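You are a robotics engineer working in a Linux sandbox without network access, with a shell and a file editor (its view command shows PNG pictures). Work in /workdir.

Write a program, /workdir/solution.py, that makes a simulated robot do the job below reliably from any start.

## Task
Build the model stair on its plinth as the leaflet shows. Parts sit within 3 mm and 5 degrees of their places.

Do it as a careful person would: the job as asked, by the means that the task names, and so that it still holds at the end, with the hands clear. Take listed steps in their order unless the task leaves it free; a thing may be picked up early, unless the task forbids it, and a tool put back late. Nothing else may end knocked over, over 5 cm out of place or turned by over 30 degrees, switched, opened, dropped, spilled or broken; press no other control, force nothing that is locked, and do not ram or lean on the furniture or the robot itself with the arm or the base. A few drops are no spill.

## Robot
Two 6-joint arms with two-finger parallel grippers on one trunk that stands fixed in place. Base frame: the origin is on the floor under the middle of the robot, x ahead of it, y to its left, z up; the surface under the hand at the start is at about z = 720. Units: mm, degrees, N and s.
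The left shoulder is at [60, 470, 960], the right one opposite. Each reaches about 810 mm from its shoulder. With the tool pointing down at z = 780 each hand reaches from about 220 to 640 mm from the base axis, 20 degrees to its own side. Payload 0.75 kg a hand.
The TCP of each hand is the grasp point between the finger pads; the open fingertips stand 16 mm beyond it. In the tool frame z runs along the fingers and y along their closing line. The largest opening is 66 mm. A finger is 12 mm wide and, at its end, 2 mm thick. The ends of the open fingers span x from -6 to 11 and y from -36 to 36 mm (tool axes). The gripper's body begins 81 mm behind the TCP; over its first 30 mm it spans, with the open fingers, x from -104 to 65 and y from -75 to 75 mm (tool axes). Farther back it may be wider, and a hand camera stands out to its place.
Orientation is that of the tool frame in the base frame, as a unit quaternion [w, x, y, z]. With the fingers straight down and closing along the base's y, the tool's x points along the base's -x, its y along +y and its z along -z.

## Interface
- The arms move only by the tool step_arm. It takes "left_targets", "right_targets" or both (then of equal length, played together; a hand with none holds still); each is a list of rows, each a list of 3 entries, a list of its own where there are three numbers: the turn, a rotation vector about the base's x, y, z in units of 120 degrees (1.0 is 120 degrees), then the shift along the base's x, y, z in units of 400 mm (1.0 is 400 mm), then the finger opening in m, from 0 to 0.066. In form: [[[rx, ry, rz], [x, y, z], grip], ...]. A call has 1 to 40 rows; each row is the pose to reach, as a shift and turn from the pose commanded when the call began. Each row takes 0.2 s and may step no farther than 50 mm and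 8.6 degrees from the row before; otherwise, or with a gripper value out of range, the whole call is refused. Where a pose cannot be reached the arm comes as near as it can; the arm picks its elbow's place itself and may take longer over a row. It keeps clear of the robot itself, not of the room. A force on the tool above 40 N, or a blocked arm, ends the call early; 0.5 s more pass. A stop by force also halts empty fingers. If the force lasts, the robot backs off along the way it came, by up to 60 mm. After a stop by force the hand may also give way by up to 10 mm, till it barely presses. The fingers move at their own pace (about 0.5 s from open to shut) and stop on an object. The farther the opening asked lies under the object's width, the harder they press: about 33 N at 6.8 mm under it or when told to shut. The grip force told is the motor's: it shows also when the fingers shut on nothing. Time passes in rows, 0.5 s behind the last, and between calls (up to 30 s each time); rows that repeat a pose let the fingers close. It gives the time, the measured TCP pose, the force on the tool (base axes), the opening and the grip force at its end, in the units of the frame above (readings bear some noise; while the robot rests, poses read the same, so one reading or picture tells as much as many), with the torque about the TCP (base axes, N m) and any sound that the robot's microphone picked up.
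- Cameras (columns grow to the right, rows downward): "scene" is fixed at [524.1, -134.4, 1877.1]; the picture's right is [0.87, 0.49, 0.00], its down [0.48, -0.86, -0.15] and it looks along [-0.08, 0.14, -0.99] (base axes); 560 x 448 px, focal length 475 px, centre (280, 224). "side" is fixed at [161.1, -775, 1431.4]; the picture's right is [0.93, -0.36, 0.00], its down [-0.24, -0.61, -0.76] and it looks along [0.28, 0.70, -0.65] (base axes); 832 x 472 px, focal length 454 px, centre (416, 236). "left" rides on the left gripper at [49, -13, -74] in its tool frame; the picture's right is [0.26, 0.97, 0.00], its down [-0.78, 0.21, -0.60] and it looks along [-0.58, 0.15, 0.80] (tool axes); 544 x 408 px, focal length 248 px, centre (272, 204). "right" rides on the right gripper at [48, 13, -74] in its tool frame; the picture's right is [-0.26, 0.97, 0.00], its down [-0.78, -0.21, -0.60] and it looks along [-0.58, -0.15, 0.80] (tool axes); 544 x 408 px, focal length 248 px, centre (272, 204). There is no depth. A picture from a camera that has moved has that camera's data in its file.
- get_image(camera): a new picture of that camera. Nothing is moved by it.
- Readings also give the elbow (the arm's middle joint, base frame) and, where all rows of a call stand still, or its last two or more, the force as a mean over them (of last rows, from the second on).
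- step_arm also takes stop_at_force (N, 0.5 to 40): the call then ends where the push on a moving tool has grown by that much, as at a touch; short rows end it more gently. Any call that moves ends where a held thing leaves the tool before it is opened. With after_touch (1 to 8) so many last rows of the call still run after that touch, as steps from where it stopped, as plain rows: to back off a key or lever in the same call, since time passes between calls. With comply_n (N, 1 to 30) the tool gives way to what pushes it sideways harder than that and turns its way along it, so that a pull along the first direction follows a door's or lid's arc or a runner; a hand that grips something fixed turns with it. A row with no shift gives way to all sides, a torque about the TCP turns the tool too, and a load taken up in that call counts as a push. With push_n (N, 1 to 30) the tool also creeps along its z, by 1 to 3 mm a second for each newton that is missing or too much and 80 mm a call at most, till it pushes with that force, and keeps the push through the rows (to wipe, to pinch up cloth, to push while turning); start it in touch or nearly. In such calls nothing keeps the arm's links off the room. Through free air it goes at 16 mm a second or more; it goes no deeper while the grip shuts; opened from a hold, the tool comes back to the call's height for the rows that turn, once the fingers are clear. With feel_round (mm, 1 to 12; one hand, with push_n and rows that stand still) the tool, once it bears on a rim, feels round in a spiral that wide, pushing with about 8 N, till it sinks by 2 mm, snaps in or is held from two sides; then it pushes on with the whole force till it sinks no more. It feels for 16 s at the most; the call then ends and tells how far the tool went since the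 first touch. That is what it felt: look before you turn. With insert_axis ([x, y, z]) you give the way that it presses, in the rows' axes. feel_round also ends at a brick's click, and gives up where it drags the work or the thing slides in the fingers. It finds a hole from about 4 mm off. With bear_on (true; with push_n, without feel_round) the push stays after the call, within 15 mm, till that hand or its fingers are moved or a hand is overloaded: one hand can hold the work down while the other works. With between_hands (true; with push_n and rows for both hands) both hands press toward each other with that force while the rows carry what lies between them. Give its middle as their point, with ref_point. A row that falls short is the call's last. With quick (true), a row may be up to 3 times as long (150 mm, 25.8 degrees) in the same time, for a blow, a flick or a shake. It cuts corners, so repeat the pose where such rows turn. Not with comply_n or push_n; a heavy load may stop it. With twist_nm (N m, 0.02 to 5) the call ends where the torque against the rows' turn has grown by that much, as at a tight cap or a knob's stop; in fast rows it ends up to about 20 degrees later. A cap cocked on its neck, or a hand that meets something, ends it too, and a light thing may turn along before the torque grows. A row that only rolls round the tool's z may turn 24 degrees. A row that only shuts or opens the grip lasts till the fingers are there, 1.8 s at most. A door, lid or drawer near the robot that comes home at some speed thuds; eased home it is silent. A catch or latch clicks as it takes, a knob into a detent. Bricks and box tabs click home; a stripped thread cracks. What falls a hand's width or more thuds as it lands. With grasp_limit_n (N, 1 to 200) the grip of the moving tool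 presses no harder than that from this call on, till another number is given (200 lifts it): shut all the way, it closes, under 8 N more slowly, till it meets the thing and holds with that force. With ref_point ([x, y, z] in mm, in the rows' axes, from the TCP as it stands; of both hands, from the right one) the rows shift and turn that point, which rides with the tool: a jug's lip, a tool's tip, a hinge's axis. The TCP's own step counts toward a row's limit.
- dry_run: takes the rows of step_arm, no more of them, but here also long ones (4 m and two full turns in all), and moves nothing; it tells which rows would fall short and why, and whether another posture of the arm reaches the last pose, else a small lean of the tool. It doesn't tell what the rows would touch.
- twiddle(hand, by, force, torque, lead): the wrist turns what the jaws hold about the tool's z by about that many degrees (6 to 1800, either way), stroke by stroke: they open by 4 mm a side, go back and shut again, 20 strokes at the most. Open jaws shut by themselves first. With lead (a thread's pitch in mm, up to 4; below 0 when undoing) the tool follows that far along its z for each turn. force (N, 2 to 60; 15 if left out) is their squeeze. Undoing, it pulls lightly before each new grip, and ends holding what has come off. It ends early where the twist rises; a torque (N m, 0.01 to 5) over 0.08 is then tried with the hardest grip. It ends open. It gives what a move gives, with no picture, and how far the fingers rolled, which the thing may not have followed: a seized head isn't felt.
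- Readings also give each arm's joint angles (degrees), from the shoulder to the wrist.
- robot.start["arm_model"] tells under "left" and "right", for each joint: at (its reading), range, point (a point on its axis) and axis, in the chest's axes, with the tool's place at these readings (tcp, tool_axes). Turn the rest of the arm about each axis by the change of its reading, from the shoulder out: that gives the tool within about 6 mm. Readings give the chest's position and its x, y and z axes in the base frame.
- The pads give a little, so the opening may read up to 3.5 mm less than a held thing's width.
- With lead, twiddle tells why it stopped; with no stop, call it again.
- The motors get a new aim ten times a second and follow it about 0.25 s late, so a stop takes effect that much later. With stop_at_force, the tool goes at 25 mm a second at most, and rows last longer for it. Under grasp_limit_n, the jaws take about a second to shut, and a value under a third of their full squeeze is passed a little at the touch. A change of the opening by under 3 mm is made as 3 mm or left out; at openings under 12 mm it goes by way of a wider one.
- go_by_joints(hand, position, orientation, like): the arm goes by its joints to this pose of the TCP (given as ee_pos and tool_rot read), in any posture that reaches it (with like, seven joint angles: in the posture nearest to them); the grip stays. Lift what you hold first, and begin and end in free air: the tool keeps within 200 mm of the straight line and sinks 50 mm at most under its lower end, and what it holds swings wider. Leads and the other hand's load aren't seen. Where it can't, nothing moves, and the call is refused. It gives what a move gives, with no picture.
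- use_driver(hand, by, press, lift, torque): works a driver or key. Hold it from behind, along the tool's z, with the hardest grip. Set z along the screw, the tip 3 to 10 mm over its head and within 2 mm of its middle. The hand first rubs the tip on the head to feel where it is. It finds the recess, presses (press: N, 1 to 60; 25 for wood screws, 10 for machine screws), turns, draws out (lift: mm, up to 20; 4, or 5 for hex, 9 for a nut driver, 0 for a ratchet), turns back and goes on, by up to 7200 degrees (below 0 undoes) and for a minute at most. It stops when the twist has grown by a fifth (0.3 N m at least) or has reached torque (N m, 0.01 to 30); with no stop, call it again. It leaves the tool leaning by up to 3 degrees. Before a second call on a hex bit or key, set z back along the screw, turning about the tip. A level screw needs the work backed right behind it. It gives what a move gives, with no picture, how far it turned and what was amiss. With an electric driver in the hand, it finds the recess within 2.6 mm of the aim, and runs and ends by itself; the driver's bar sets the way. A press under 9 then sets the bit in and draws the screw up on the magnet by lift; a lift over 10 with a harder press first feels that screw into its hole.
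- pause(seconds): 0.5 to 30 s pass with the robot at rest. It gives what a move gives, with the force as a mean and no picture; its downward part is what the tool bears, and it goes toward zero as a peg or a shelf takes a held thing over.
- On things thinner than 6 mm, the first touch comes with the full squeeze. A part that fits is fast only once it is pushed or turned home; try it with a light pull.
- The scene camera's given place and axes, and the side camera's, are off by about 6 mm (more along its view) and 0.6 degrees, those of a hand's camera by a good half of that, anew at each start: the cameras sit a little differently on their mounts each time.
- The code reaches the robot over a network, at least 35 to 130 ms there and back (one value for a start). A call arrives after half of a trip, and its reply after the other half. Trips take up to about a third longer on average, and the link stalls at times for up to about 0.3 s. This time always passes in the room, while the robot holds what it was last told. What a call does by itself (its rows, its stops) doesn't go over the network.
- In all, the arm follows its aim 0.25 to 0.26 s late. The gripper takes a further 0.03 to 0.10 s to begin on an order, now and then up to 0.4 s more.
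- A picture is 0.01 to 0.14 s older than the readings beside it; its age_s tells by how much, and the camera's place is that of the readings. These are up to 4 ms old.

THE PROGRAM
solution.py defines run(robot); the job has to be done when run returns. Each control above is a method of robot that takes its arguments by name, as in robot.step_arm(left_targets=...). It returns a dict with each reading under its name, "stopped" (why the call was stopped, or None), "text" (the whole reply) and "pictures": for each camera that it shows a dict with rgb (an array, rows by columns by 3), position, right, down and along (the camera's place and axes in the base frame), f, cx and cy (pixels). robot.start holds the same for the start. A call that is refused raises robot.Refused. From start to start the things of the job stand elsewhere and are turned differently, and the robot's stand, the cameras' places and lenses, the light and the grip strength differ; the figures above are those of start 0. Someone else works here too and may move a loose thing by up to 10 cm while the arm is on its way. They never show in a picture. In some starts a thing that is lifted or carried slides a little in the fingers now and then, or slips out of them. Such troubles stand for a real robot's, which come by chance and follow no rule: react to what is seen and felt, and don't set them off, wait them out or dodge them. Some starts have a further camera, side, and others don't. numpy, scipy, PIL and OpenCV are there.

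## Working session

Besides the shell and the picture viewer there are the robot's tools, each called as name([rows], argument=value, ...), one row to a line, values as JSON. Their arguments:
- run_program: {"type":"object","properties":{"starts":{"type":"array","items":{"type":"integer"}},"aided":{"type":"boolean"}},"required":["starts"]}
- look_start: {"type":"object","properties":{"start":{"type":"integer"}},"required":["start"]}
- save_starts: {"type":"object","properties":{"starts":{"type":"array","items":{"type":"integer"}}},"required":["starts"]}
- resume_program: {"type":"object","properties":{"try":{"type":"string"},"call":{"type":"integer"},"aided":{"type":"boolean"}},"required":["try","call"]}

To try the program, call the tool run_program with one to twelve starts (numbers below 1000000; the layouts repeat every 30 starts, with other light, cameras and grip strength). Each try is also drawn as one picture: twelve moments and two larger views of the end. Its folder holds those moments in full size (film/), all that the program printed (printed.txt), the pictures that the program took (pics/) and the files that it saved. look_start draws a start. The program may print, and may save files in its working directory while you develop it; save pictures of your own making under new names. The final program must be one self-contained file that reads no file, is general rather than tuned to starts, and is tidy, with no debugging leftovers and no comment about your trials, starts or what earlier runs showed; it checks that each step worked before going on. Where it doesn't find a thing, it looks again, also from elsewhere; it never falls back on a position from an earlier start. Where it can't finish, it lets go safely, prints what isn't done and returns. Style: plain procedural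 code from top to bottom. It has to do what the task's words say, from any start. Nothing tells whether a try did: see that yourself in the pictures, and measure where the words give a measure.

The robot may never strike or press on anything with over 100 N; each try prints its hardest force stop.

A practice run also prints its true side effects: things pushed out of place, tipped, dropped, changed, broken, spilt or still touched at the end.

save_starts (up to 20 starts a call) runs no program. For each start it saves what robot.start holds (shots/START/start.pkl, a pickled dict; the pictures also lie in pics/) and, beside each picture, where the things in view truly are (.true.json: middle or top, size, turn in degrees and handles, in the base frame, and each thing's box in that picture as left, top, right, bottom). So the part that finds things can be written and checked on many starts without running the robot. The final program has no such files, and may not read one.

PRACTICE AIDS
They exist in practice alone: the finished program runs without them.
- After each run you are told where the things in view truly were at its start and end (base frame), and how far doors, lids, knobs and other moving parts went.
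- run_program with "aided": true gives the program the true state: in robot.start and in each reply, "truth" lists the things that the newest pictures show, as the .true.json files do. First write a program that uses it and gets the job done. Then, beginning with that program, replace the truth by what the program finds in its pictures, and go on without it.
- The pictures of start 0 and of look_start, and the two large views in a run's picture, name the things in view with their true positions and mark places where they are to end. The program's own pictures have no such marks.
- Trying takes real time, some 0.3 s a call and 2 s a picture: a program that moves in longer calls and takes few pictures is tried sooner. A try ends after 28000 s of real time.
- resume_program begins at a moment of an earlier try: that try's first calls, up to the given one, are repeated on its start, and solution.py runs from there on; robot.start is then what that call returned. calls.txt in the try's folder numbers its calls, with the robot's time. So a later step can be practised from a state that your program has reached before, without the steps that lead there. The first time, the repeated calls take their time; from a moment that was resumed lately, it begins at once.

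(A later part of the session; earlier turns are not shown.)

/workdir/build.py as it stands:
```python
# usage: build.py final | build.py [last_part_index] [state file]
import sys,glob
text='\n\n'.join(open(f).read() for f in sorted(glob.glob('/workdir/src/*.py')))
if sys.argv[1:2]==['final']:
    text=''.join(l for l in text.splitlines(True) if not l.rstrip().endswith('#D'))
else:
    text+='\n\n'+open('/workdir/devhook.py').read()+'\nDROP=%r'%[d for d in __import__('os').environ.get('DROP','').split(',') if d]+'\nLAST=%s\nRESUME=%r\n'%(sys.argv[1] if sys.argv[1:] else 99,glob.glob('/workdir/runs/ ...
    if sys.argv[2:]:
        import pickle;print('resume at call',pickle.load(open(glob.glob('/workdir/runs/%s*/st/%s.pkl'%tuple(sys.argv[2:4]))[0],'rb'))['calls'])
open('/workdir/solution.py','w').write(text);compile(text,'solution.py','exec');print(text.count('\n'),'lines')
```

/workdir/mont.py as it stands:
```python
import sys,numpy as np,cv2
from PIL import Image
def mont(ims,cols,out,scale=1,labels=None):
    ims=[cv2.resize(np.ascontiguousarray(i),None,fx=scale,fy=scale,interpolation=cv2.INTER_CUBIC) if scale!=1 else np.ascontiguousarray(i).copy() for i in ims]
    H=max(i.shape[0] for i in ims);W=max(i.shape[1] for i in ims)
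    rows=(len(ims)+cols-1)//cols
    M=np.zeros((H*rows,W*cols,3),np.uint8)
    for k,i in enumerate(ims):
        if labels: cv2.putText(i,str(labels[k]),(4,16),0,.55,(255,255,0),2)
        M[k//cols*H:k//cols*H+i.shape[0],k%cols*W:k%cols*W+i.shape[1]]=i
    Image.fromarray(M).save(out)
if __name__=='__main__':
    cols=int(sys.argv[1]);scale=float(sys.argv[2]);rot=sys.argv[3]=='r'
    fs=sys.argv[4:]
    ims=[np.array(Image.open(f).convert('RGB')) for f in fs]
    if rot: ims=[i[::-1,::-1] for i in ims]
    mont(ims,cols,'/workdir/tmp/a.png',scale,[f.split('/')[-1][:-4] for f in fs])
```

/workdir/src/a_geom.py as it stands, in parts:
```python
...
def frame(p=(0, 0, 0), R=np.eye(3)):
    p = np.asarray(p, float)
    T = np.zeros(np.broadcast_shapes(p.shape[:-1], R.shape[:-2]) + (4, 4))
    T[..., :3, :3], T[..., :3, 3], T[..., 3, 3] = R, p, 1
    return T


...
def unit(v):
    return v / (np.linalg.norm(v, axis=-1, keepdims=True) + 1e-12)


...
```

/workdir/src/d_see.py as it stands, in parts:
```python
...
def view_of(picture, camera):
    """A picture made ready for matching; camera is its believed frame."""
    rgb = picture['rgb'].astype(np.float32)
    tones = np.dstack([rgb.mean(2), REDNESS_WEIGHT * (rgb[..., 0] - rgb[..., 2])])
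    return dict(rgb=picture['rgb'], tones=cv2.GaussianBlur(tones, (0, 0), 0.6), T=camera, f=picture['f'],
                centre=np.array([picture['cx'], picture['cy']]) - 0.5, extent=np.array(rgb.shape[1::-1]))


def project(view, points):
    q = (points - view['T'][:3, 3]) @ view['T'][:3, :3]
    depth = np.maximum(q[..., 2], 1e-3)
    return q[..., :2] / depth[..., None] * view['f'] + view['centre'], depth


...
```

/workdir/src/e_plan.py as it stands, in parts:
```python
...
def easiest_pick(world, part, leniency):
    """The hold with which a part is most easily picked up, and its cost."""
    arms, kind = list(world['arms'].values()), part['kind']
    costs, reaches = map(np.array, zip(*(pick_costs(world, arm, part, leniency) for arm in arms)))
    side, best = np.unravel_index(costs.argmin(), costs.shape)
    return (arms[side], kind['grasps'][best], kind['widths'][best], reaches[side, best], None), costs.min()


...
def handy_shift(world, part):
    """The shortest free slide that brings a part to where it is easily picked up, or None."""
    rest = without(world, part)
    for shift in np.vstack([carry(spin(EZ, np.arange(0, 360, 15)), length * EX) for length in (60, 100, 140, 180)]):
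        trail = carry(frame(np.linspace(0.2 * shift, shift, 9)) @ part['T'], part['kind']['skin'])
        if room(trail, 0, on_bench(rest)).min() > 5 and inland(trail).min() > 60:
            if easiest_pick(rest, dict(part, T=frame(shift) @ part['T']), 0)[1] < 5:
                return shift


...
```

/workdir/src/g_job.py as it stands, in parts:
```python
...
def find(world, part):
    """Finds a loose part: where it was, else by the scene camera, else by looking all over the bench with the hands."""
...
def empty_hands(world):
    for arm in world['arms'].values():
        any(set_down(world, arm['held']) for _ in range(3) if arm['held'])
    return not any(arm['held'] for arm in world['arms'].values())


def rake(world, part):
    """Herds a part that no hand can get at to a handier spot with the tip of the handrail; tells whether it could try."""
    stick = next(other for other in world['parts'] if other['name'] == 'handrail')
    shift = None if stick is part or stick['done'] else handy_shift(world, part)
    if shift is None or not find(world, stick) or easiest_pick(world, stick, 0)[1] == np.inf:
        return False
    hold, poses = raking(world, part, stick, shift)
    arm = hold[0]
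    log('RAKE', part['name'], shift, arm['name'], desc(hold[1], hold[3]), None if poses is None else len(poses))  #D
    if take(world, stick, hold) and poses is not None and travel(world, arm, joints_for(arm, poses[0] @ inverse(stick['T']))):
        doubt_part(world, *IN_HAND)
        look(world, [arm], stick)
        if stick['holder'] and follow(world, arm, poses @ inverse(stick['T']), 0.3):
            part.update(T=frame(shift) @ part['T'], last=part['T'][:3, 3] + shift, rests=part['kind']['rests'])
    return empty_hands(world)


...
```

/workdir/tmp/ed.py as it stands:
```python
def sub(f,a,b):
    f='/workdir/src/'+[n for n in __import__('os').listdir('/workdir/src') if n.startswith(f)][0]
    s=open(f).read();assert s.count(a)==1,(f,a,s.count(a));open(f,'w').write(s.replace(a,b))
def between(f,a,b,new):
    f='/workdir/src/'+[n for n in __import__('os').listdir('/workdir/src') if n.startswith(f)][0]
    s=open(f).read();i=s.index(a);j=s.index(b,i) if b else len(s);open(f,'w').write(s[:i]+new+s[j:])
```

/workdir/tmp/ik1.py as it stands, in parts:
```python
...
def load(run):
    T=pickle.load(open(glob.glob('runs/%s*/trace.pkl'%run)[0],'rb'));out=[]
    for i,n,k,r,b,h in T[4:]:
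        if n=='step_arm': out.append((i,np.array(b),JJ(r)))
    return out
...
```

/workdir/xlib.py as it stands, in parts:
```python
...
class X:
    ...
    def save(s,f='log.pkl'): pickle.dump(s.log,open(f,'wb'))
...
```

```bash
cd /workdir && cat tmp/p1.txt tmp/p2.txt; cat src/f_look.py
```

```text
0 [-515.  -49.] 89s ps 2 | bs 8/1 | r1 0 | r2 0 | r3 0 | r4 2 | t1 16/2 | t2 16/2 | t3 10/1 | t4 9/1 | sp 7/1 | tp 0 | s1 4 | s2 3 | s3 2 | b0.4 | s4 2 | h 2
2 [-465.   51.] 104s ps 0 | bs 0 | r1 0 | r2 1 | r3 3 | r4 7/1 | t1 10/1 | t2 10/1 | t3 10/1 | t4 9/1 | sp 4 | tp 0 | s1 1 | s2 0 | s3 1 | s4 1 | h 6
3 [-615.    1.] 34s ps 9 | bs 24/2 | r1 3 | r2 8 | r3 17/1 | r4 9/1 | t1 4 | t2 5 | t3 10/1 | t4 10/1 | sp 7/1 | tp 4 | s1 9/1 | s2 8/1 | s3 3 | s4 3 | h 17/1
4 [-565.   51.] 58s ps 0 | bs 9 | r1 3 | r2 10/1 | r3 7/1 | r4 7/1 | t1 4 | t2 6 | t3 10/1 | t4 9/1 | sp 7/1 | tp 0 | s1 3 | s2 2 | s3 2 | b0.4 | s4 2 | h 13/1
5 [-465.  101.] 111s ps 0 | bs 0 | r1 1 | r2 7/1 | r3 7/1 | r4 7/1 | t1 10/1 | t2 10/1 | t3 10/1 | t4 9/1 | sp 2 | b0.4 | tp 0 | s1 0 | s2 0 | s3 0 | s4 1 | h 6
6 [-465.  -99.] 104s ps 2 | bs 7/1 | r1 0 | r2 0 | r3 0 | r4 0 | t1 4 | t2 16/2 | t3 11/1 | t4 4 | sp 7/1 | tp 0 | s1 1 | s2 2 | s3 3 | s4 3 | h 5
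8 [-565.    1.] 64s ps 2 | bs 21/2 | r1 1 | r2 2 | r3 5 | r4 8/1 | t1 3 | t2 4 | t3 5 | t4 10/1 | sp 7/1 | tp 0 | s1 8/1 | s2 3 | s3 2 | b0.4 | s4 2 | h 7
14 [-565.  -49.] 62s ps 7/1 | bs 22/1 | r1 0 | r2 1 | r3 2 | r4 5 | t1 3 | t2 3 | t3 11/1 | t4 10/1 | sp 7/1 | tp 0 | s1 7/1 | s2 7/1 | s3 3 | s4 3 | h 5
16 [-515.   51.] 77s ps 0 | bs 2 | r1 1 | r2 2 | r3 7/1 | r4 7/1 | t1 4 | t2 6 | t3 10/1 | t4 9/1 | sp 7/1 | tp 0 | s1 2 | s2 1 | s3 1 | s4 1 | h 5
17 [-465.  -49.] 102s ps 0 | bs 3 | r1 0 | r2 0 | r3 0 | r4 0 | t1 16/2 | t2 11/1 | t3 10/1 | t4 7 | sp 7/1 | tp 0 | s1 3 | s2 2 | s3 2 | s4 2 | h 1 | b0.4
20 [-465.    1.] 106s ps 0 | bs 2 | r1 0 | r2 0 | r3 1 | r4 2 | t1 12/1 | t2 10/1 | t3 10/1 | t4 9/1 | sp 7/1 | tp 0 | s1 2 | s2 1 | s3 1 | s4 1 | h 9
22 [-515.    1.] 87s ps 0 | bs 4 | r1 0 | r2 0 | r3 2 | r4 7/1 | t1 3 | t2 4 | t3 10/1 | t4 9/1 | sp 7/1 | tp 0 | s1 3 | s2 2 | s3 2 | s4 2 | h 12/1
10 [-565.   51.] 59s ps 0 | bs 9 | r1 3 | r2 10/1 | r3 7/1 | r4 7/1 | t1 4 | t2 10/1 | t3 10/1 | t4 9/1 | sp 7/1 | tp 0 | s1 3 | s2 2 | s3 2 | s4 2 | h 15/2
# ---------------------------------------------------------------- looking
# One Kalman filter holds the errors of both arms and, in its last six places, that of the part in question.

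PART = slice(48, 54)
FIT_FLOOR = variances(0.12, 0.12, 0.12, 0.06, 0.06, 0.06)
ASTRAY = block_diag(*[np.zeros((18, 18)), variances(1.5, 1.5, 1.5, 0.5, 0.5, 0.5)] * 2, np.zeros((6, 6)))
SLID = block_diag(np.zeros((48, 48)), variances(4, 0.8, 4, 0.6, 6, 0.6))
SHIFTED = block_diag(np.zeros((48, 48)), variances(4, 4, 2, 2, 2, 4))
BEARING = {name: block_diag(np.kron(np.diag(side), variances(*[0] * 18, 0.3, 0.3, 0.3, 0.1, 0.1, 0.1)),
                            variances(0.4, 0.1, 0.4, 0.3, 0.7, 0.3)) for name, side in zip(SHOULDERS, np.eye(2))}
FAIR, GOOD = 0.42, 0.7
LENS = dict(f=248, centre=np.array([271.5, 203.5]), extent=np.array([544, 408]))


def doubt_part(world, *deviations):
    """Takes up a part whose pose is this uncertain: in the tool's axes if it is held, else in the bench's."""
    world['doubt'][PART] = world['doubt'][:, PART] = 0
    world['doubt'][PART, PART] = variances(*deviations)


def hand_view(world, arm):
    """A new picture from a hand. The pose told with it differs a little from the arm's reading; that skew is noted."""
    picture = world['robot'].get_image(camera=arm['name'])['pictures'][arm['name']]
    T = inverse(frame(SHOULDERS[arm['name']])) @ camera_of(picture) @ inverse(arm['read_mount'])
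    arm.update(q=joints_of(T), skew=(arm['skew'] + gap(inverse(arm['read']) @ T, np.eye(4))) / 2)
    return dict(view_of(picture, tool(arm) @ arm['mount']), arm=arm)


def edges_in(world, view, part=None, M=np.eye(4)):
    """The edges that a view should show of the part, or else of the plinth, the racks and the stair so far, once moved by M."""
    others = [p for p in world['parts'] if p['T'] is not None and p is not part]
    standing = world['fixed'] + [(p['kind']['form'], p['T']) for p in others if p['done']]
    loose = [(p['kind']['form'], pose_of(world, p)) for p in others if not p['done']]
    screens = [body for arm in world['arms'].values() for body in arm_bodies(arm)[:2 if arm is view.get('arm') else 5]]
    if part is None:
        return sight(view, [(form, M @ T) for form, T in standing], [], screens + [(form, M @ T) for form, T in loose])
    return sight(view, [(part['kind']['form'], M @ pose_of(world, part))], standing + loose, screens, 3.0)


def about_of(part):
    return PINCH if part['holder'] else carry(part['T'], part['kind']['middle'])


def shown_by(world, view, part, errors):
    """The frame of the part, or else of the bench, as the view's camera would see it with those errors."""
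    arm, T = view['arm'], np.eye(4) if part is None else motion(errors[..., PART], about_of(part)) @ part['T']
    if part is not None and part['holder']:
        holder = world['arms'][part['holder']]
        T = tool_at(holder, holder['q'], errors[..., holder['span']]) @ T
    return view['T'] @ inverse(tool_at(arm, arm['q'], errors[..., arm['span']]) @ arm['mount']) @ T


def spread_in(world, view, part, pivot):
    """How the errors move the part or the bench about pivot in a view, and the covariance of that motion."""
    errors = world['errors']
    slopes = gap(shown_by(world, view, part, errors + 0.01 * np.eye(54)), shown_by(world, view, part, errors), pivot).T / 0.01
    return slopes, slopes @ world['doubt'] @ slopes.T + FIT_FLOOR


def correct(world, edges, part, pose):
    """Corrects all beliefs by edges that were drawn for the part, or else the bench, at a pose that nearly fits their view."""
    view, errors, pivot = edges['view'], world['errors'], edges['points'].mean(0)
    slopes, spread = spread_in(world, view, part, pivot)
    mean = gap(shown_by(world, view, part, errors), pose, pivot)
    x, left, match = settle([edges], pivot, spread, widths=(1.3, 0.8), mean=mean)
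    shot(view, edges, motion(x, pivot), part and part['name'], match, x - mean, left, spread)  #D
    if match < FAIR:
        return
    gain, fitted, e = world['doubt'] @ slopes.T @ np.linalg.inv(spread), motion(x, pivot) @ pose, errors
    for _ in range(3):
        e = errors + gain @ (gap(fitted, shown_by(world, view, part, e), pivot) + slopes @ (e - errors))
    errors[:] = e
    world['doubt'] -= gain @ (spread - left) @ gain.T
    world['doubt'] = (world['doubt'] + world['doubt'].T) / 2
    if part is not None:
        part['T'] = motion(errors[PART], about_of(part)) @ part['T']
        errors[PART] = 0


def locate(world, views, part=None, enough=GOOD):
    """Fits the part, or else the standing things, to the hands' views and corrects all beliefs.

    Where they don't match well enough it searches more widely. Gives how well they match, or None if they should not show."""
    for view in views:
        view['T'] = tool(view['arm']) @ view['arm']['mount']
    sets = [edges for edges in (edges_in(world, view, part) for view in views) if edges['weight'].sum() > 8]
    if not sets:
        return None
    pivot, doubt, best = np.vstack([edges['points'] for edges in sets]).mean(0), world['doubt'], None
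    for wider, enough in ((0, enough), (1, FAIR + 0.1), (7, 0))[:2 if part is None else 3]:
        world['doubt'] = doubt + wider * (ASTRAY if part is None else SLID if part['holder'] else SHIFTED)
        spread = np.mean([spread_in(world, edges['view'], part, pivot)[1] for edges in sets], 0)
        M = motion(seek(sets, pivot, spread)[0], pivot)
        moved = [edges_in(world, edges['view'], part, M) for edges in sets]
        moved = [edges for edges in moved if edges['weight'].sum() > 8]
        match = settle(moved, pivot, spread, widths=(1.3, 0.8))[2] if moved else 0
        if best is None or match > max(best[0] + 0.07, FAIR):
            best = match, M, moved, world['doubt']
        if wider: log('   wider', part and part['name'], best[0], match, gap(M, np.eye(4), pivot))  #D
        if best[0] > enough:
            break
    match, M, moved, world['doubt'] = best
    pose = M if part is None else M @ pose_of(world, part)
    for edges in moved:
        correct(world, edges, part, pose)
    return match


def look(world, arms, part=None, enough=GOOD):
    """Takes a picture with each of the arms and finds in them the standing things, then the part; gives the last match."""
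    views = [hand_view(world, arm) for arm in arms]
    matches = [locate(world, [view], None, enough) for view in views]
    return matches[0] if part is None else locate(world, views, part, enough)


def amiss(world, view, part):
    """Whether a view should show the part well where it is believed to be, but does not."""
    edges, spread = edges_in(world, view, part), variances(0.5, 0.5, 0.5, 0.3, 0.3, 0.3)
    return edges['weight'].sum() > 25 and settle([edges], edges['points'].mean(0), spread, widths=(1.3, 0.8))[2] < 0.3


def telling(world, arm, part, pivot):
    """The information that the arm's picture would give on the part's shift and turn about pivot, relative to the stair."""
    view = dict(LENS, T=tool(arm) @ arm['mount'], arm=arm)
    spread = FIT_FLOOR
    for edges, known in ((edges_in(world, view, part), variances(50, 50, 50, 50, 50, 50)),
                         (edges_in(world, view), variances(0.6, 0.6, 0.6, 0.2, 0.2, 0.2))):
        slopes = slopes_of(view, edges['points'], edges['across'], pivot)[edges['sure']]
        spread = spread + np.linalg.inv(np.linalg.inv(known) + slopes.T @ slopes / 6)
    return np.linalg.inv(spread)


def watch_post(world, part, pose, last):
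    """Joint angles from which the free hand best sees the held part at pose, on its way to last; the best first."""
    arm, kind = world['arms'][part['holder']], part['kind']
    watcher, grasp = other_arm(world, arm), inverse(part['T'])
    there = dict(arm, q=joints_for(arm, pose @ grasp))
    leaving = [joints_for(arm, last @ grasp @ frame(-back * EZ)) for back in (0, BACK_OFF[-1])]
    swept = [body for q in leaving for body in arm_bodies(dict(arm, q=q))]
    feet = carry(pose, kind['feet'])
    points = np.vstack([carry(pose, kind['skin'][::len(kind['skin']) // 24])] + [feet] * 4)
    span, pivot = size(np.ptp(points, axis=0)), feet.mean(0)
    posts = viewpoints(world, watcher, points, (100 + span / 4, 300 + span / 4), part, (), swept)[:14]
    known = np.linalg.inv(variances(3, 3, 3, 3, 3, 3))
    known += telling(dict(world, arms={arm['name']: there, watcher['name']: watcher}), there, part, pivot) / 4
    levers = np.vstack([np.c_[np.eye(3), np.radians(np.cross(foot - pivot, np.eye(3)))] for foot in feet])
    blurs = []
    for q in posts:
        eye = dict(watcher, q=q, width=WIDEST)
        total = known + telling(dict(world, arms={arm['name']: there, watcher['name']: eye}), eye, part, pivot)
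        blurs.append(np.sqrt(np.trace(levers @ np.linalg.inv(total) @ levers.T) / len(feet)))
    log('  posts', np.array(blurs))  #D
    return [posts[k] for k in np.argsort(blurs + 0.01 * np.arange(len(posts)))]


def fit_mount(start, arm):
    """Finds how a camera sits on its hand from the outline of the fingers in its picture."""
    view = view_of(start['pictures'][arm['name']], arm['mount'])
    edges = sight(view, [(BLADES[side], frame(side * arm['width'] / 2 * EY)) for side in (1, -1)], [])
    edges, pivot = some(edges, edges['sure'] & (edges['points'][:, 2] > -31)), arm['mount'][:3, 3]
    x, _, match = seek([edges], pivot, variances(4, 4, 4, 0.3, 0.3, 0.3), grid((12, 1.5), (9, 1.5), (12, 1.5), 0, 0, 0))
    log('mount', arm['name'], x, match)  #D
    if match > 0.4:
        arm['mount'] = inverse(motion(x, pivot)) @ arm['mount']


def scene_view(world):
    picture = world['robot'].get_image(camera='scene')['pictures']['scene']
    return view_of(picture, world.get('scene', camera_of(picture)))


def fit_bench(world):
    """Finds the plinth and the racks in the scene camera's picture, and sets the bench frame by them."""
    view = scene_view(world)
    camera, base = view['T'], frame((-520, 0, -720))
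    racked = [(part['kind']['form'], part['T']) for part in world['parts'] if part['racked']]
    for spread, trials in ((variances(60, 60, 6, 0.4, 0.4, 2), grid((200, 8), (240, 8), 0, 0, 0, (4, 4))),
                           (variances(4, 4, 6, 0.4, 0.4, 1), None)):
        edges = sight(dict(view, T=base @ camera), world['fixed'], racked)
        x, _, match = seek([edges], np.zeros(3), spread, trials)
        shot(edges['view'], edges, motion(x), 'bench', match, x, _, spread)  #D
        base = inverse(motion(x)) @ base
    world['scene'] = base @ camera
    origin = inverse(base)[:3, 3]
    world['base'] = spin(EZ, turn_of(base)[2]) @ frame((-origin[0], -origin[1], -origin[2]))
    for name, arm in world['arms'].items():
        arm['base'] = world['base'] @ frame(SHOULDERS[name])
    world['furniture'] = [(BENCH_TOP, np.eye(4)), (STAND, world['base'])]
    return match > 0.2


def fit_leaflet(world, view):
    """Finds the leaflet, which stands behind the plinth, by its outline."""
    guess = frame((150, 220, 0))
    edges = sight(view, [(LEAFLET, guess)], [])
    edges = some(edges, carry(inverse(guess), edges['points']) @ (260, 0, -150) < 100)
    x, _, match = seek([edges], guess[:3, 3], variances(50, 90, 2, 0.3, 0.3, 10), grid((100, 8), (220, 8), 0, 0, 0, (28, 4)))
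    shot(view, edges, motion(x, guess[:3, 3]), 'leaflet', match, x, _, _)  #D
    world['furniture'].append((LEAFLET, motion(x, guess[:3, 3]) @ guess))


# ---------------------------------------------------------------- recognising a loose part

def traced(world, view, part, near=None):
    """The view with maps of the part's colour, of that colour where nothing known would give it, and of the known depth.

    Its blob is points behind that unexplained colour; near is (point, distance) and confines the rays to them."""
    width, height = view['extent']
    pixels = np.stack(np.meshgrid(np.arange(0.5, width, 2), np.arange(0.5, height, 2)), -1)
    rays, eye = rays_of(view, pixels.reshape(-1, 2)), view['T'][:3, 3]
    arms = [body for arm in world['arms'].values() for body in arm_bodies(arm)[:2 if arm is view.get('arm') else 5]]
    reach, stuff, _ = cast(things(world, part) + arms, eye, rays)
    ground = eye + rays * reach[:, None]
    stuff[(inland(ground) < 2) | (ground[:, 0] > 340)] = BLACK
    stuff, reach = (cv2.resize(a.reshape(pixels.shape[:2]).astype(np.float32), (width, height), interpolation=cv2.INTER_NEAREST)
                    for a in (stuff, reach))
    rgb = cv2.GaussianBlur(view['rgb'].astype(np.float32), (0, 0), 0.7)
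    if (stuff == BENCH).mean() > 0.05:
        rgb *= np.array([127, 126, 123]) / np.median(rgb[stuff == BENCH], axis=0)
    bright, yellow = rgb.mean(2), (rgb[..., 1] - rgb[..., 2]) / (rgb.mean(2) + 10)
    if part['kind']['stuff'] == OAK:
        like = np.clip((yellow - 0.2) / 0.12, 0, 1)
    else:
        like = np.clip((bright - 140) / 35, 0, 1) * (np.abs(yellow) < 0.1)
    new = like * (1 - cv2.dilate(np.isin(stuff, (part['kind']['stuff'], BLACK, PAPER)).astype(np.uint8), np.ones((5, 5))))
    weights = new[::2, ::2].ravel() ** 2 * (1 if near is None else size(np.cross(unit(rays), near[0] - eye)) < near[1])
    blob = CHANCE.choice(ground, 6000, p=weights / weights.sum()) if weights.sum() > 2 else None
    return dict(view, colour=0.3 * like + 0.7 * new, new=new, reach=reach, blob=blob)


def coloured(view, points):
    """For each set of points how far the view has the part's colour there; hidden points count for little."""
    pixels, depth = project(view, points)
    return np.where(depth > sampled(view['reach'], pixels) + 3, 0.2, sampled(view['colour'], pixels)).mean(1)


def draped(world, part, T):
    """The pose in which the part would come to rest on what lies under it, if let down from above T."""
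    kind = part['kind']
    middle, reach = carry(T, kind['middle']), size(kind['extent']) / 2 + 4
    plan_view = np.stack(np.meshgrid(*[np.arange(-reach, reach, 2)] * 2, indexing='ij'), -1)
    rays = np.c_[plan_view.reshape(-1, 2), np.full(plan_view.size // 2, -1e5)]
    heights = 1e5 * (1 - cast(things(world, part), middle * (1, 1, 0) + 1e5 * EZ, rays)[0]).reshape(plan_view.shape[:2])
    tilts = grid(0, 0, 0, (45, 3), (45, 3), 0)
    poses = motion(tilts, middle) @ T
    points = carry(poses, kind['skin'])
    cells = np.clip(np.round((points - middle + reach)[..., :2] / 2).astype(int), 0, len(heights) - 1)
    lifts, best = (np.maximum(heights, 0)[cells[..., 0], cells[..., 1]] - points[..., 2]).max(1), len(tilts) // 2
    for _ in range(15):
        best = np.where(size(tilts - tilts[best]) < 7, lifts + 0.04 * size(tilts), np.inf).argmin()
    return frame(lifts[best] * EZ) @ poses[best]


def resting_guesses(world, view, part, count):
    """Poses in which the part, lying in one of its usual ways, would explain the blob of a view."""
    kind, eye, found = part['kind'], view['T'][:3, 3], []
    square = np.clip(1.5 * carry(spin(EZ, np.arange(0, 360, 15)), EX), -1, 1)
    for rest in part['rests']:
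        points, corners = carry(rest, kind['inner']), carry(rest, kind['form']['corners'])
        around = (corners.max(0) + corners.min(0) + square * (np.ptp(corners, axis=0) + 12)) / 2
        poses = frame(view['blob']) @ spin(EZ, CHANCE.uniform(0, 360, 6000)) @ frame(-CHANCE.choice(points, 6000) * (1, 1, 0))
        for step in (4, 2, 0):
            places = carry(poses, points)
            scores = coloured(view, places) - sampled(view['new'], project(view, carry(poses, around))[0]).mean(1) / 2
            best = distinct_best(scores, places[:, :12], 0.13 * size(kind['extent']), 20 if step else count)
            scores, poses = scores[best], poses[best]
            if step:
                jitter = motion(CHANCE.normal(size=(60, 6)) * step * (1, 1, 0, 0, 0, 1))
                poses = np.vstack([poses, (poses[:, None] @ jitter).reshape(-1, 4, 4)])
        poses = poses[scores > 0.18]
        for T in np.vstack([poses, poses[:count // 3 + 1] @ spin(EZ, 180)]) @ rest:
            seen_at = carry(T, kind['middle'])
            along = (carry(draped(world, part, T), kind['middle'])[2] - eye[2]) / (seen_at[2] - eye[2])
            found.append(draped(world, part, frame((seen_at - eye) * (along - 1)) @ T))
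    return found


def covered(view, form, poses):
    """For each pose the share of the view's blob that the box round a shape would hide."""
    eye = view['T'][:3, 3]
    origins, rays = carry(inverse(poses), eye)[:, None], (view['blob'][:50] - eye) @ poses[:, :3, :3] + 1e-9
    a, b = (form['low'] - 1 - origins) / rays, (form['high'] + 1 - origins) / rays
    return (np.minimum(a, b).max(2) < np.maximum(a, b).min(2)).mean(1)


def leaning_guesses(views, kind):
    """Poses, however the part be turned, in which it would explain the blobs of several views."""
    seeds = np.vstack([view['blob'] for view in views])
    levers = size(np.cross(kind['inner'] - kind['middle'], np.eye(3)[:, None])).mean(1)
    toward = unit(np.vstack([view['T'][:3, 3] - view['blob'] for view in views]))
    seeds = seeds + toward * CHANCE.uniform(0, 1, (len(seeds), 1)) ** 2 * size(kind['extent'])
    poses = frame(seeds, any_turns(len(seeds))) @ frame(-CHANCE.choice(kind['inner'], len(seeds)))
    for step in (0.07, 0.05, 0.035, 0.025, 0.015, 0.01, 0):
        places = carry(poses, kind['inner'])
        sunk = (places[..., 2] < 0).mean(1)
        scores = sum(coloured(view, places) + covered(view, kind['form'], poses) - sunk for view in views)
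        poses = poses[distinct_best(scores, places[:, :12], 0.1 * size(kind['extent']), 30 if step else 6)]
        if step:
            jitter = CHANCE.normal(size=(70, 6)) * step * size(kind['extent']) * np.r_[1, 1, 1, np.degrees(1 / levers)]
            poses = np.vstack([poses, (poses[:, None] @ motion(jitter / 2, kind['middle'])).reshape(-1, 4, 4)])
    return list(poses) + list(poses[0] @ motion(180 * np.eye(6)[3:], kind['middle']))


def fit_ends(world, views, part, T):
    """Slides the handrail along its length until its two ends, which differ, fit views best; gives the pose and their match."""
    pivot = T[:3, 3]
    for trials in (np.outer(np.arange(-30, 30), np.r_[T[:3, 1], 0, 0, 0]), np.zeros((1, 6))):
        part['T'], ends = T, []
        for edges in [edges_in(world, view, part) for view in views]:
            along = carry(inverse(T), edges['points'])[:, 1] - part['kind']['middle'][1]
            ends += [some(edges, edges['sure'] & (side * along > 105)) for side in (1, -1)]
        ends = [end for end in ends if len(end['points']) > 5]
        if not ends:
            return T, 0
        start = trials[sum(scan(end, pivot, trials, 1.2) for end in ends).argmax()]
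        x, _, match = settle(ends, pivot, variances(1, 1, 0.7, 0.3, 0.3, 0.3), start, mean=start)
        T = motion(x, pivot) @ T
    return T, match * min(0.5 + len(ends) / 4, 1)


def unlike(kind, A, B):
    """Whether a part at pose A sticks out well beyond where it would be at pose B."""
    return depth_in(kind['form'], carry(inverse(B) @ A, kind['skin'])).min() < -4


def own_colour(view, kind, T):
    """How far a view has a part's colour where it would show at pose T; white tells only on upturned faces."""
    points, eye = carry(T, kind['inner']), view['T'][:3, 3]
    weights = (kind['stuff'] == OAK) + (cast([(kind['form'], T)], eye, points - eye)[2][:, 2] > 0.5) + 0.02
    return np.average(coloured(view, points[:, None]), weights=weights)


def judged(world, views, part, T):
    """Fits the part to views from the pose T; gives a score and the fitted pose."""
    kind, ends, total, share = part['kind'], 0.75, 0, 0
    tilt = min(0.5 + 0.3 * np.degrees(np.arccos(min(1, (part['rests'][:, 2, :3] @ T[2, :3]).max()))), 8)
    for spread in (variances(5, 5, 1 + tilt / 2, tilt, tilt, max(12 if size(kind['extent']) < 70 else 3, tilt)),
                   variances(1.5, 1.5, 1, tilt, tilt, max(2, tilt))):
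        part['T'], pivot = T, carry(T, kind['middle'])
        sets = [edges for edges in (edges_in(world, view, part) for view in views) if len(edges['points']) > 5]
        if not sets:
            return 0, T
        x = seek(sets, pivot, spread)[0]
        T = motion(x, pivot) @ T
    for edges in sets:
        y, _, match = settle([edges], pivot, variances(0.7, 0.7, 0.7, 0.2, 0.2, 0.2), x, (1.3, 0.8), x)
        match *= np.where(edges['sure'], 1, edges['weight'] / 2).sum() / edges['weight'].sum()
        if edges['rim'].any() and 'arm' in edges['view']:
            match *= 0.6 + 0.6 * settle([some(edges, edges['rim'])], pivot, FIT_FLOOR, y, (0.8,), y)[2]
        total, share = total + match * len(edges['points']) ** 0.5, share + len(edges['points']) ** 0.5
    if part['name'] == 'handrail':
        T, ends = fit_ends(world, views, part, T)
    colour = np.mean([own_colour(view, kind, T) for view in views])
    bodies, housed = things(world, part), not all(unlike(kind, T, home) for home in part['racks'] + [part['place']])
    adrift = abs(room(carry(T[None], kind['skin']), 0, bodies)[0]) > 5 and not housed
    buried = (room(carry(T, kind['inner'])[:, None], 0, bodies, 1) < -0.3).mean() > 0.5
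    return total / share * (0.25 + ends) * colour ** (1 / len(views)) / (1 + adrift + 4 * buried), T


def candidates(world, views, part, guesses=(), count=5):
    """Poses in which the part may lie in one or two traced views, the best first, each with its score."""
    kept, marked, guesses = part['T'], [view for view in views if view['blob'] is not None], list(guesses)
    if len(part['rests']) > 1:
        guesses += part['racks'] + [part['place']]
    if marked and marked[-1] is views[-1]:
        guesses += resting_guesses(world, views[-1], part, count if len(part['rests']) < 3 else 2)
    results = [judged(world, views, part, T) for T in guesses]
    if len(marked) > 1 and max([0] + [score for score, _ in results]) < GOOD:
        results += [judged(world, views, part, T) for T in leaning_guesses(marked, part['kind'])]
    part['T'] = kept
    return sorted(results, key=lambda entry: -entry[0])
```

```bash
cd /workdir && sleep 45; cat tmp/p1.txt | tail -1; python3 build.py 1
```

```text
7 [-515.  101.] 94s ps 0 | bs 0 | b0.4 | r1 5 | r2 7/1 | r3 7/1 | r4 7/1 | t1 4 | t2 10/1 | t3 10/1 | t4 9/1 | sp 5 | tp 0 | s1 1 | b0.4 | s2 1 | s3 1 | s4 1 | h 12/1
2181 lines
```

run_program(starts=[40,70])

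```text
start 40: the program ran to its end; ended at 402 s after 134 calls; force stops 0; side effects: none; picture: runs/044_start40/film.png
truly, at the start (base frame, mm): plain string middle [565.0, -360.0, 790.0], turned -90.0 degrees; bored string middle [625.0, -360.0, 790.0], turned -90.0 degrees; riser middle [565.0, 272.0, 739.0], turned -90.0 degrees; tread middle [388.0, 333.0, 732.0], turned -90.0 degrees; spindle middle [455.0, -285.0, 786.0], turned -90.0 degrees; riser middle [565.0, 234.0, 739.0], turned -90.0 degrees; tread middle [404.0, 259.0, 732.0], turned -95.0 degrees; spindle middle [455.0, -325.0, 786.0], turned -90.0 degrees; riser middle [565.0, 196.0, 739.0], turned -90.0 degrees; tread middle [395.0, 180.0, 732.0], turned -87.0 degrees; spindle middle [455.0, -365.0, 786.0], turned -90.0 degrees; riser middle [565.0, 158.0, 739.0], turned -90.0 degrees; tread middle [393.0, 95.0, 732.0], turned -90.0 degrees; spindle middle [455.0, -405.0, 786.0], turned -90.0 degrees; handrail middle [512.0, -361.0, 728.0], turned 88.0 degrees; short newel post middle [407.0, -480.0, 804.0], turned -90.0 degrees
truly, at the end (base frame, mm): plain string middle [523.0, -51.0, 796.0], turned -90.0 degrees; bored string middle [607.0, -51.0, 796.0], turned -90.0 degrees; riser middle [565.0, 272.0, 739.0], turned -90.0 degrees; tread middle [388.0, 333.0, 732.0], turned -90.0 degrees; spindle middle [455.0, -285.0, 786.0], turned -90.0 degrees; riser middle [565.0, 234.0, 739.0], turned -90.0 degrees; tread middle [404.0, 259.0, 732.0], turned -95.0 degrees; spindle middle [455.0, -325.0, 786.0], turned -90.0 degrees; riser middle [565.0, 196.0, 739.0], turned -90.0 degrees; tread middle [395.0, 180.0, 732.0], turned -87.0 degrees; spindle middle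 [455.0, -365.0, 786.0], turned -90.0 degrees; riser middle [565.0, 158.0, 739.0], turned -90.0 degrees; tread middle [393.0, 95.0, 732.0], turned -90.0 degrees; spindle middle [455.0, -405.0, 786.0], turned -90.0 degrees; handrail middle [380.0, -150.0, 728.0], turned -106.0 degrees; short newel post middle [407.0, -480.0, 804.0], turned -90.0 degrees

start 70: the program ran to its end; ended at 467 s after 154 calls; force stops 0; side effects: none; picture: runs/044_start70/film.png
truly, at the start (base frame, mm): plain string middle [565.0, -360.0, 790.0], turned -90.0 degrees; bored string middle [625.0, -360.0, 790.0], turned -90.0 degrees; riser middle [565.0, 272.0, 739.0], turned -90.0 degrees; tread middle [388.0, 333.0, 732.0], turned -90.0 degrees; spindle middle [455.0, -285.0, 786.0], turned -90.0 degrees; riser middle [565.0, 234.0, 739.0], turned -90.0 degrees; tread middle [404.0, 259.0, 732.0], turned -95.0 degrees; spindle middle [455.0, -325.0, 786.0], turned -90.0 degrees; riser middle [565.0, 196.0, 739.0], turned -90.0 degrees; tread middle [395.0, 180.0, 732.0], turned -87.0 degrees; spindle middle [455.0, -365.0, 786.0], turned -90.0 degrees; riser middle [565.0, 158.0, 739.0], turned -90.0 degrees; tread middle [393.0, 95.0, 732.0], turned -90.0 degrees; spindle middle [455.0, -405.0, 786.0], turned -90.0 degrees; handrail middle [512.0, -361.0, 728.0], turned 88.0 degrees; short newel post middle [407.0, -480.0, 804.0], turned -90.0 degrees
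truly, at the end (base frame, mm): plain string middle [523.0, -51.0, 796.0], turned -90.0 degrees; bored string middle [607.0, -51.0, 796.0], turned -90.0 degrees; riser middle [565.0, 272.0, 739.0], turned -90.0 degrees; tread middle [388.0, 333.0, 732.0], turned -90.0 degrees; spindle middle [455.0, -285.0, 786.0], turned -90.0 degrees; riser middle [565.0, 234.0, 739.0], turned -90.0 degrees; tread middle [404.0, 259.0, 732.0], turned -95.0 degrees; spindle middle [455.0, -325.0, 786.0], turned -90.0 degrees; riser middle [565.0, 196.0, 739.0], turned -90.0 degrees; tread middle [395.0, 180.0, 732.0], turned -87.0 degrees; spindle middle [455.0, -365.0, 786.0], turned -90.0 degrees; riser middle [565.0, 158.0, 739.0], turned -90.0 degrees; tread middle [393.0, 95.0, 732.0], turned -90.0 degrees; spindle middle [455.0, -405.0, 786.0], turned -90.0 degrees; handrail middle [397.0, -142.0, 728.0], turned 69.0 degrees; short newel post middle [407.0, -480.0, 804.0], turned -90.0 degrees
```

```bash
cd /workdir && for s in 40 70; do grep -E "EARLY|RAKE|SET DOWN|inspect|afar|STOP|LOST|STATE|in hand" runs/044_start$s/log.txt | sed 's/array//g; s/  */ /g; s/TRUE.*//' | cut -c1-150; echo; done
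```

```text
[29 102|45] inspect V1 lower cap [0.68 0.67 0.66 0.66 0.66 0.65] [ -0. -0. 119.] [120. -63. 16.] 
[29 102|46] EARLY lower cap 0 inf inf left at [-8. 0. 5.] dir [0. 0. 1.] cl [0. 1. 0.]
[31 113|55] inspect V2 handrail [0.55 0.55 0.37 0.35 0.34 0.25] [ -1. -0. 178.] [ -53. -310. 8.] 
[31 113|58] STATE plain string call 31
[41 136|67] in hand 0.65 [ 0.44 0.02 -0.08 -0.27 0.02 0.02] 13.4
[62 167|89] STATE bored string call 62
[76 201|102] in hand 0.82 [ 1.11 -0. 0.05 0.47 0.17 0.22] 43.2
[101 245|130] inspect V3 lower cap [0.46 0.46 0.46 0.45 0.43 0.27] [ -0. 0. 119.] [121. -62. 16.] 
[101 245|130] EARLY lower cap 0 inf inf left at [-8. 0. 5.] dir [0. 0. 1.] cl [0. 1. 0.]
[103 254|140] inspect V4 handrail [0.51 0.51 0.51 0.43 0.31 0.31] [ 1. -0. 178.] [ -53. -310. 9.] 
[103 254|141] RAKE lower cap [ 0. -100. 0.] right LEAN 22 at [ 0. 51. 6.] dir [ 0. -0.2 -1. ] cl [-1. 0. -0.] 110
[116 286|151] in hand 0.7 [ 0.16 0.34 4.43 -1.35 1.78 0.5 ] 15.0
[129 384|197] SET DOWN handrail (([-185.38, -94.89, 0. ]), ([ 0. , 0. , -16.95]))
[134 402|207] STATE riser 1 call 134

[30 119|49] inspect V1 lower cap [0.63 0.63 0.6 0.59 0.58 0.31] [ -0. -0. 119.] [120. -63. 17.] 
[30 119|49] EARLY lower cap 0 inf inf left at [-8. 0. 5.] dir [0. 0. 1.] cl [0. 1. 0.]
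[32 130|59] inspect V2 handrail [0.41 0.41 0.26 0.25 0.22 0.18] [ -0. -0. 178.] [ -53. -310. 8.] 
[32 130|62] STATE plain string call 32
[46 162|73] in hand 0.67 [-1.06 -0.03 -0.46 -0.38 0.1 -0.09] 13.4
[80 210|108] STATE bored string call 80
[92 244|120] in hand 0.76 [-0.98 0.04 -0.11 0.07 0. -0.05] 43.4
[117 289|147] inspect V3 lower cap [0.65 0.65 0.64 0.64 0.64 0.63] [ 0. 0. -151.] [120. -64. 17.] 
[117 289|148] EARLY lower cap 0 inf inf left at [-8. 0. 5.] dir [0. 0. 1.] cl [0. 1. 0.]
[119 296|156] inspect V4 handrail [0.45 0.45 0.44 0.44 0.28 0.28] [ 2. 0. 178.] [ -53. -310. 9.] 
[119 296|158] RAKE lower cap [ 0. -100. 0.] right LEAN 22 at [ 0. 51. 6.] dir [ 0. -0.2 -1. ] cl [-1. 0. -0.] 110
[132 328|168] in hand 0.72 [-1.28 0.41 3.69 -0.9 -0.24 0.25] 15.1
[148 444|220] SET DOWN handrail (([-170.51, -97.59, 0. ]), ([ 0. , 0. , 158.71]))
[154 467|232] STATE riser 1 call 154
```

View /workdir/runs/044_start40/film.png

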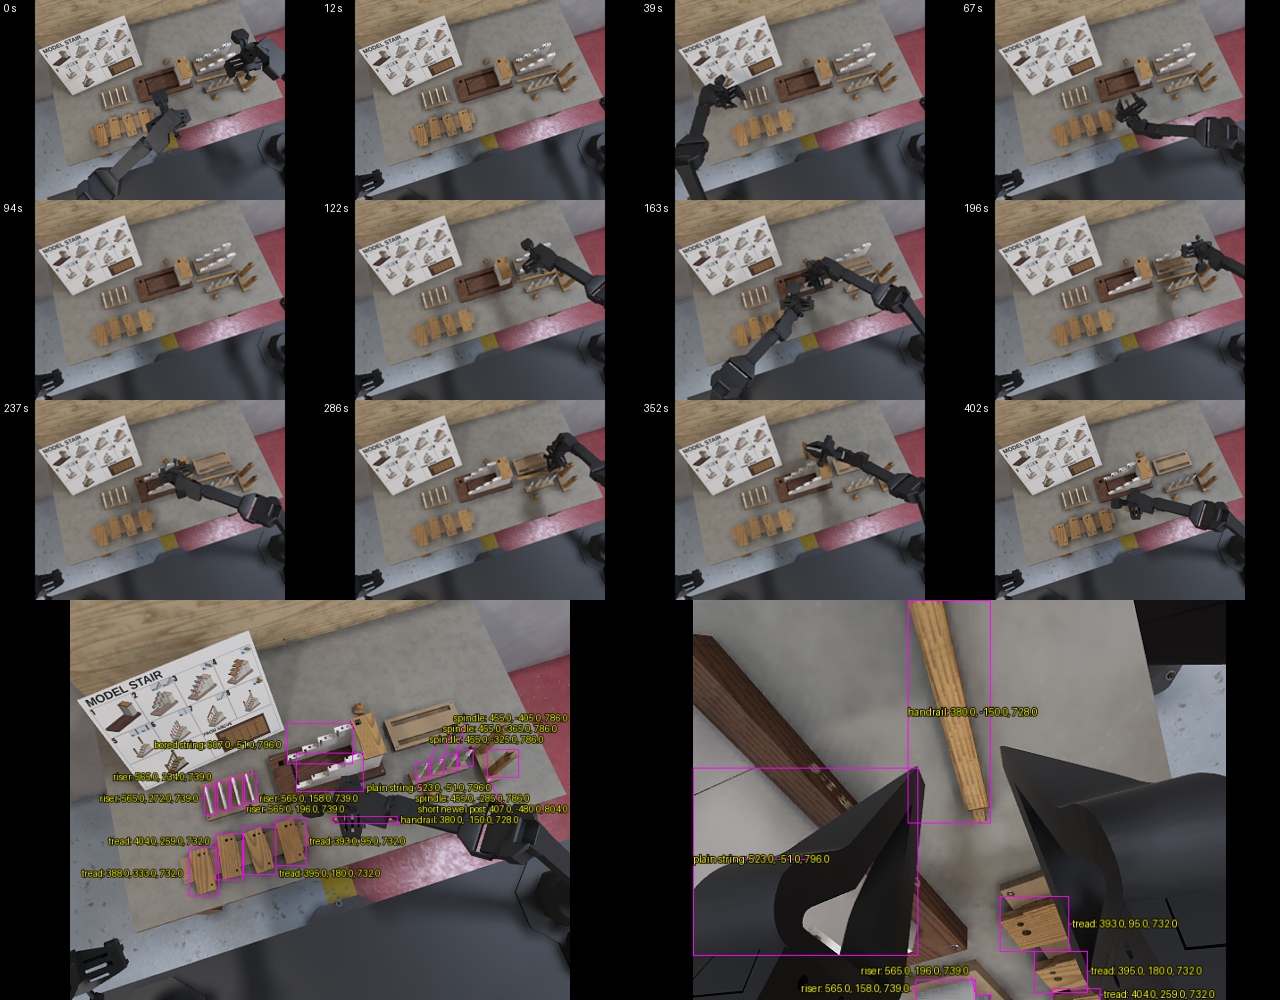

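```bash
cd /workdir && ls runs/044_start40/film | head -30; cat > tmp/t_end.py <<'E'
import sys;sys.path.insert(0,'/workdir')
from dev import *
ims=[]
for r in sys.argv[1:]:
    fs=sorted(glob.glob('runs/%s/film/*.png'%r))+sorted(glob.glob('runs/%s/film/*.jpg'%r))
    w=pickle.load(open('runs/%s/st/riser_1.pkl'%r,'rb'))
    fs=[f for f in fs if 'scene' in f] or fs
    for f in (fs[1],fs[11]):
        im=np.array(Image.open(f).convert('RGB'));print(f,im.shape)
        import json
        c=json.load(open(glob.glob('runs/%s/pics/*scene.json'%r)[0]))
        v=view_of(dict(rgb=im,f=c['f'],cx=c['cx'],cy=c['cy']),w['scene'])
        pts=np.array([(120,y,10) for y in (-64,-114,-164,-214)]+[(170,-164,10)],float)
        px=project(v,pts)[0];m=px[1].astype(int)
        im=cv2.resize(im,None,fx=4,fy=4,interpolation=cv2.INTER_CUBIC)
        for p in px: cv2.circle(im,tuple(((p+.5)*4).astype(int)),3,(255,0,255),-1)
        ims.append(im[max(0,m[1]*4-140):m[1]*4+140,m[0]*4-200:m[0]*4+260])
Image.fromarray(np.vstack([np.hstack(ims[i:i+2]) for i in range(0,len(ims),2)])).save('tmp/a.png')
E
OMP_NUM_THREADS=1 python3 tmp/t_end.py 044_start40 044_start70
```

```text
00_0s.png
01_12s.png
02_39s.png
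03_67s.png
04_94s.png
05_122s.png
06_163s.png
07_196s.png
08_237s.png
09_286s.png
10_352s.png
11_402s.png
runs/044_start40/film/01_12s.png (400, 640, 3)
runs/044_start40/film/11_402s.png (400, 640, 3)
runs/044_start70/film/01_12s.png (400, 640, 3)
runs/044_start70/film/11_467s.png (400, 640, 3)
```

```bash
cd /workdir && python3 - <<'E'
from PIL import Image
import numpy as np,glob
rows=[]
for r in ('044_start40','044_start70'):
    fs=sorted(glob.glob('runs/%s/film/*.png'%r))
    rows.append(np.hstack([np.array(Image.open(f).convert('RGB').crop((290,70,450,200)).resize((480,390),Image.BICUBIC)) for f in (fs[1],fs[10],fs[11])]))
Image.fromarray(np.vstack(rows)).save('tmp/a.png')
E
```

```text
(no output)
```

View /workdir/tmp/a.png

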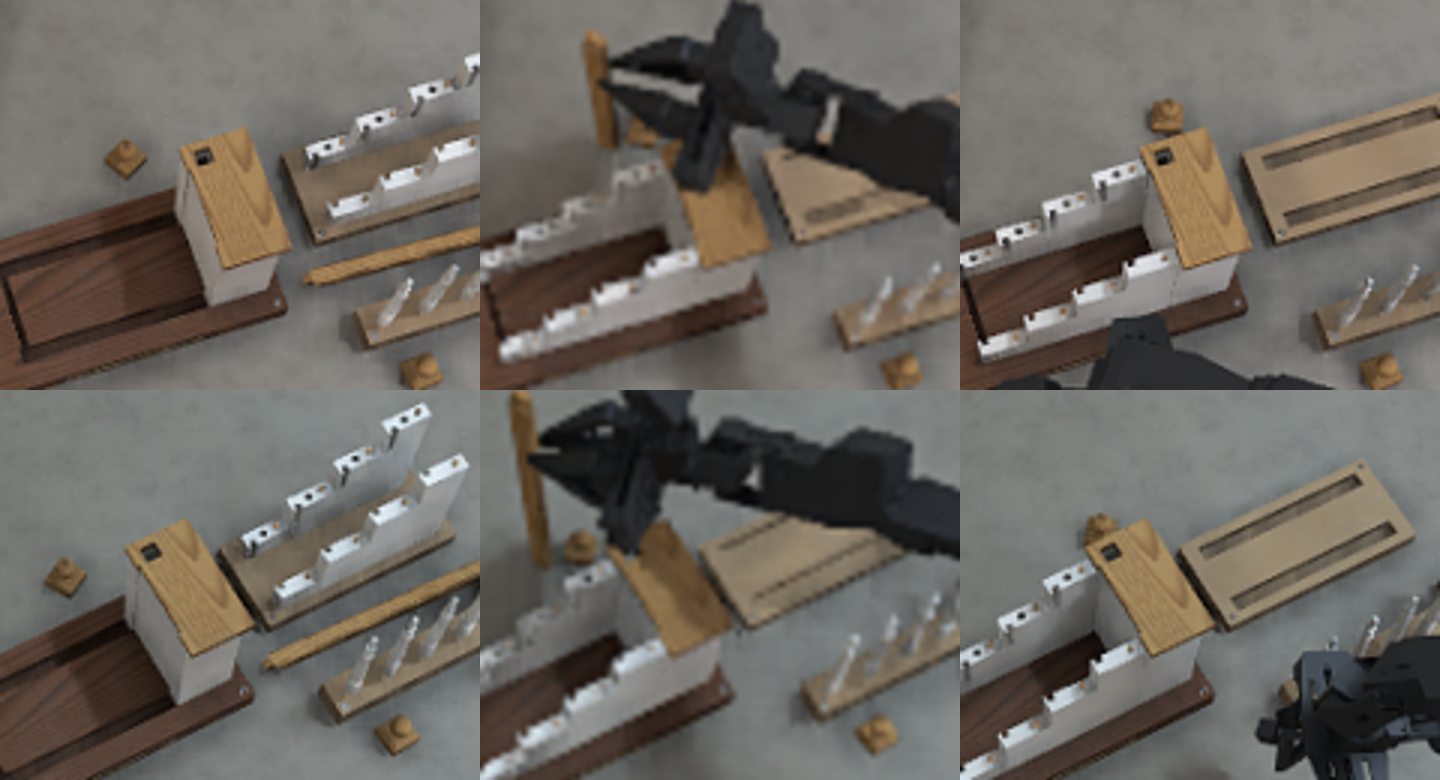

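```bash
cd /workdir && python3 - <<'E'
import sys; sys.path.insert(0,'/workdir/tmp')
from ed import *
sub('e','''    """The shortest free slide that brings a part to where it is easily picked up, or None."""''','''    """The shortest free slide that brings a part well into where it is easily picked up, or None."""''')
sub('e','for length in (60, 100, 140, 180)]','for length in range(70, 220, 30)]')
sub('e','''            if easiest_pick(rest, dict(part, T=frame(shift) @ part['T']), 0)[1] < 5:
''','''            ends = frame([shift - 30 * unit(shift), shift]) @ part['T']
            if all(easiest_pick(rest, dict(part, T=T), 0)[1] < 5.5 for T in ends):
''')
sub('g','''rests=part['kind']['rests'])
    return empty_hands(world)
''','''rests=part['kind']['rests'])
    return find(world, part)
''')
sub('g','''with the tip of the handrail; tells whether it could try."""''','''with the handrail's tip; tells whether that may go on."""''')
E
python3 build.py
```

```text
2182 lines
```

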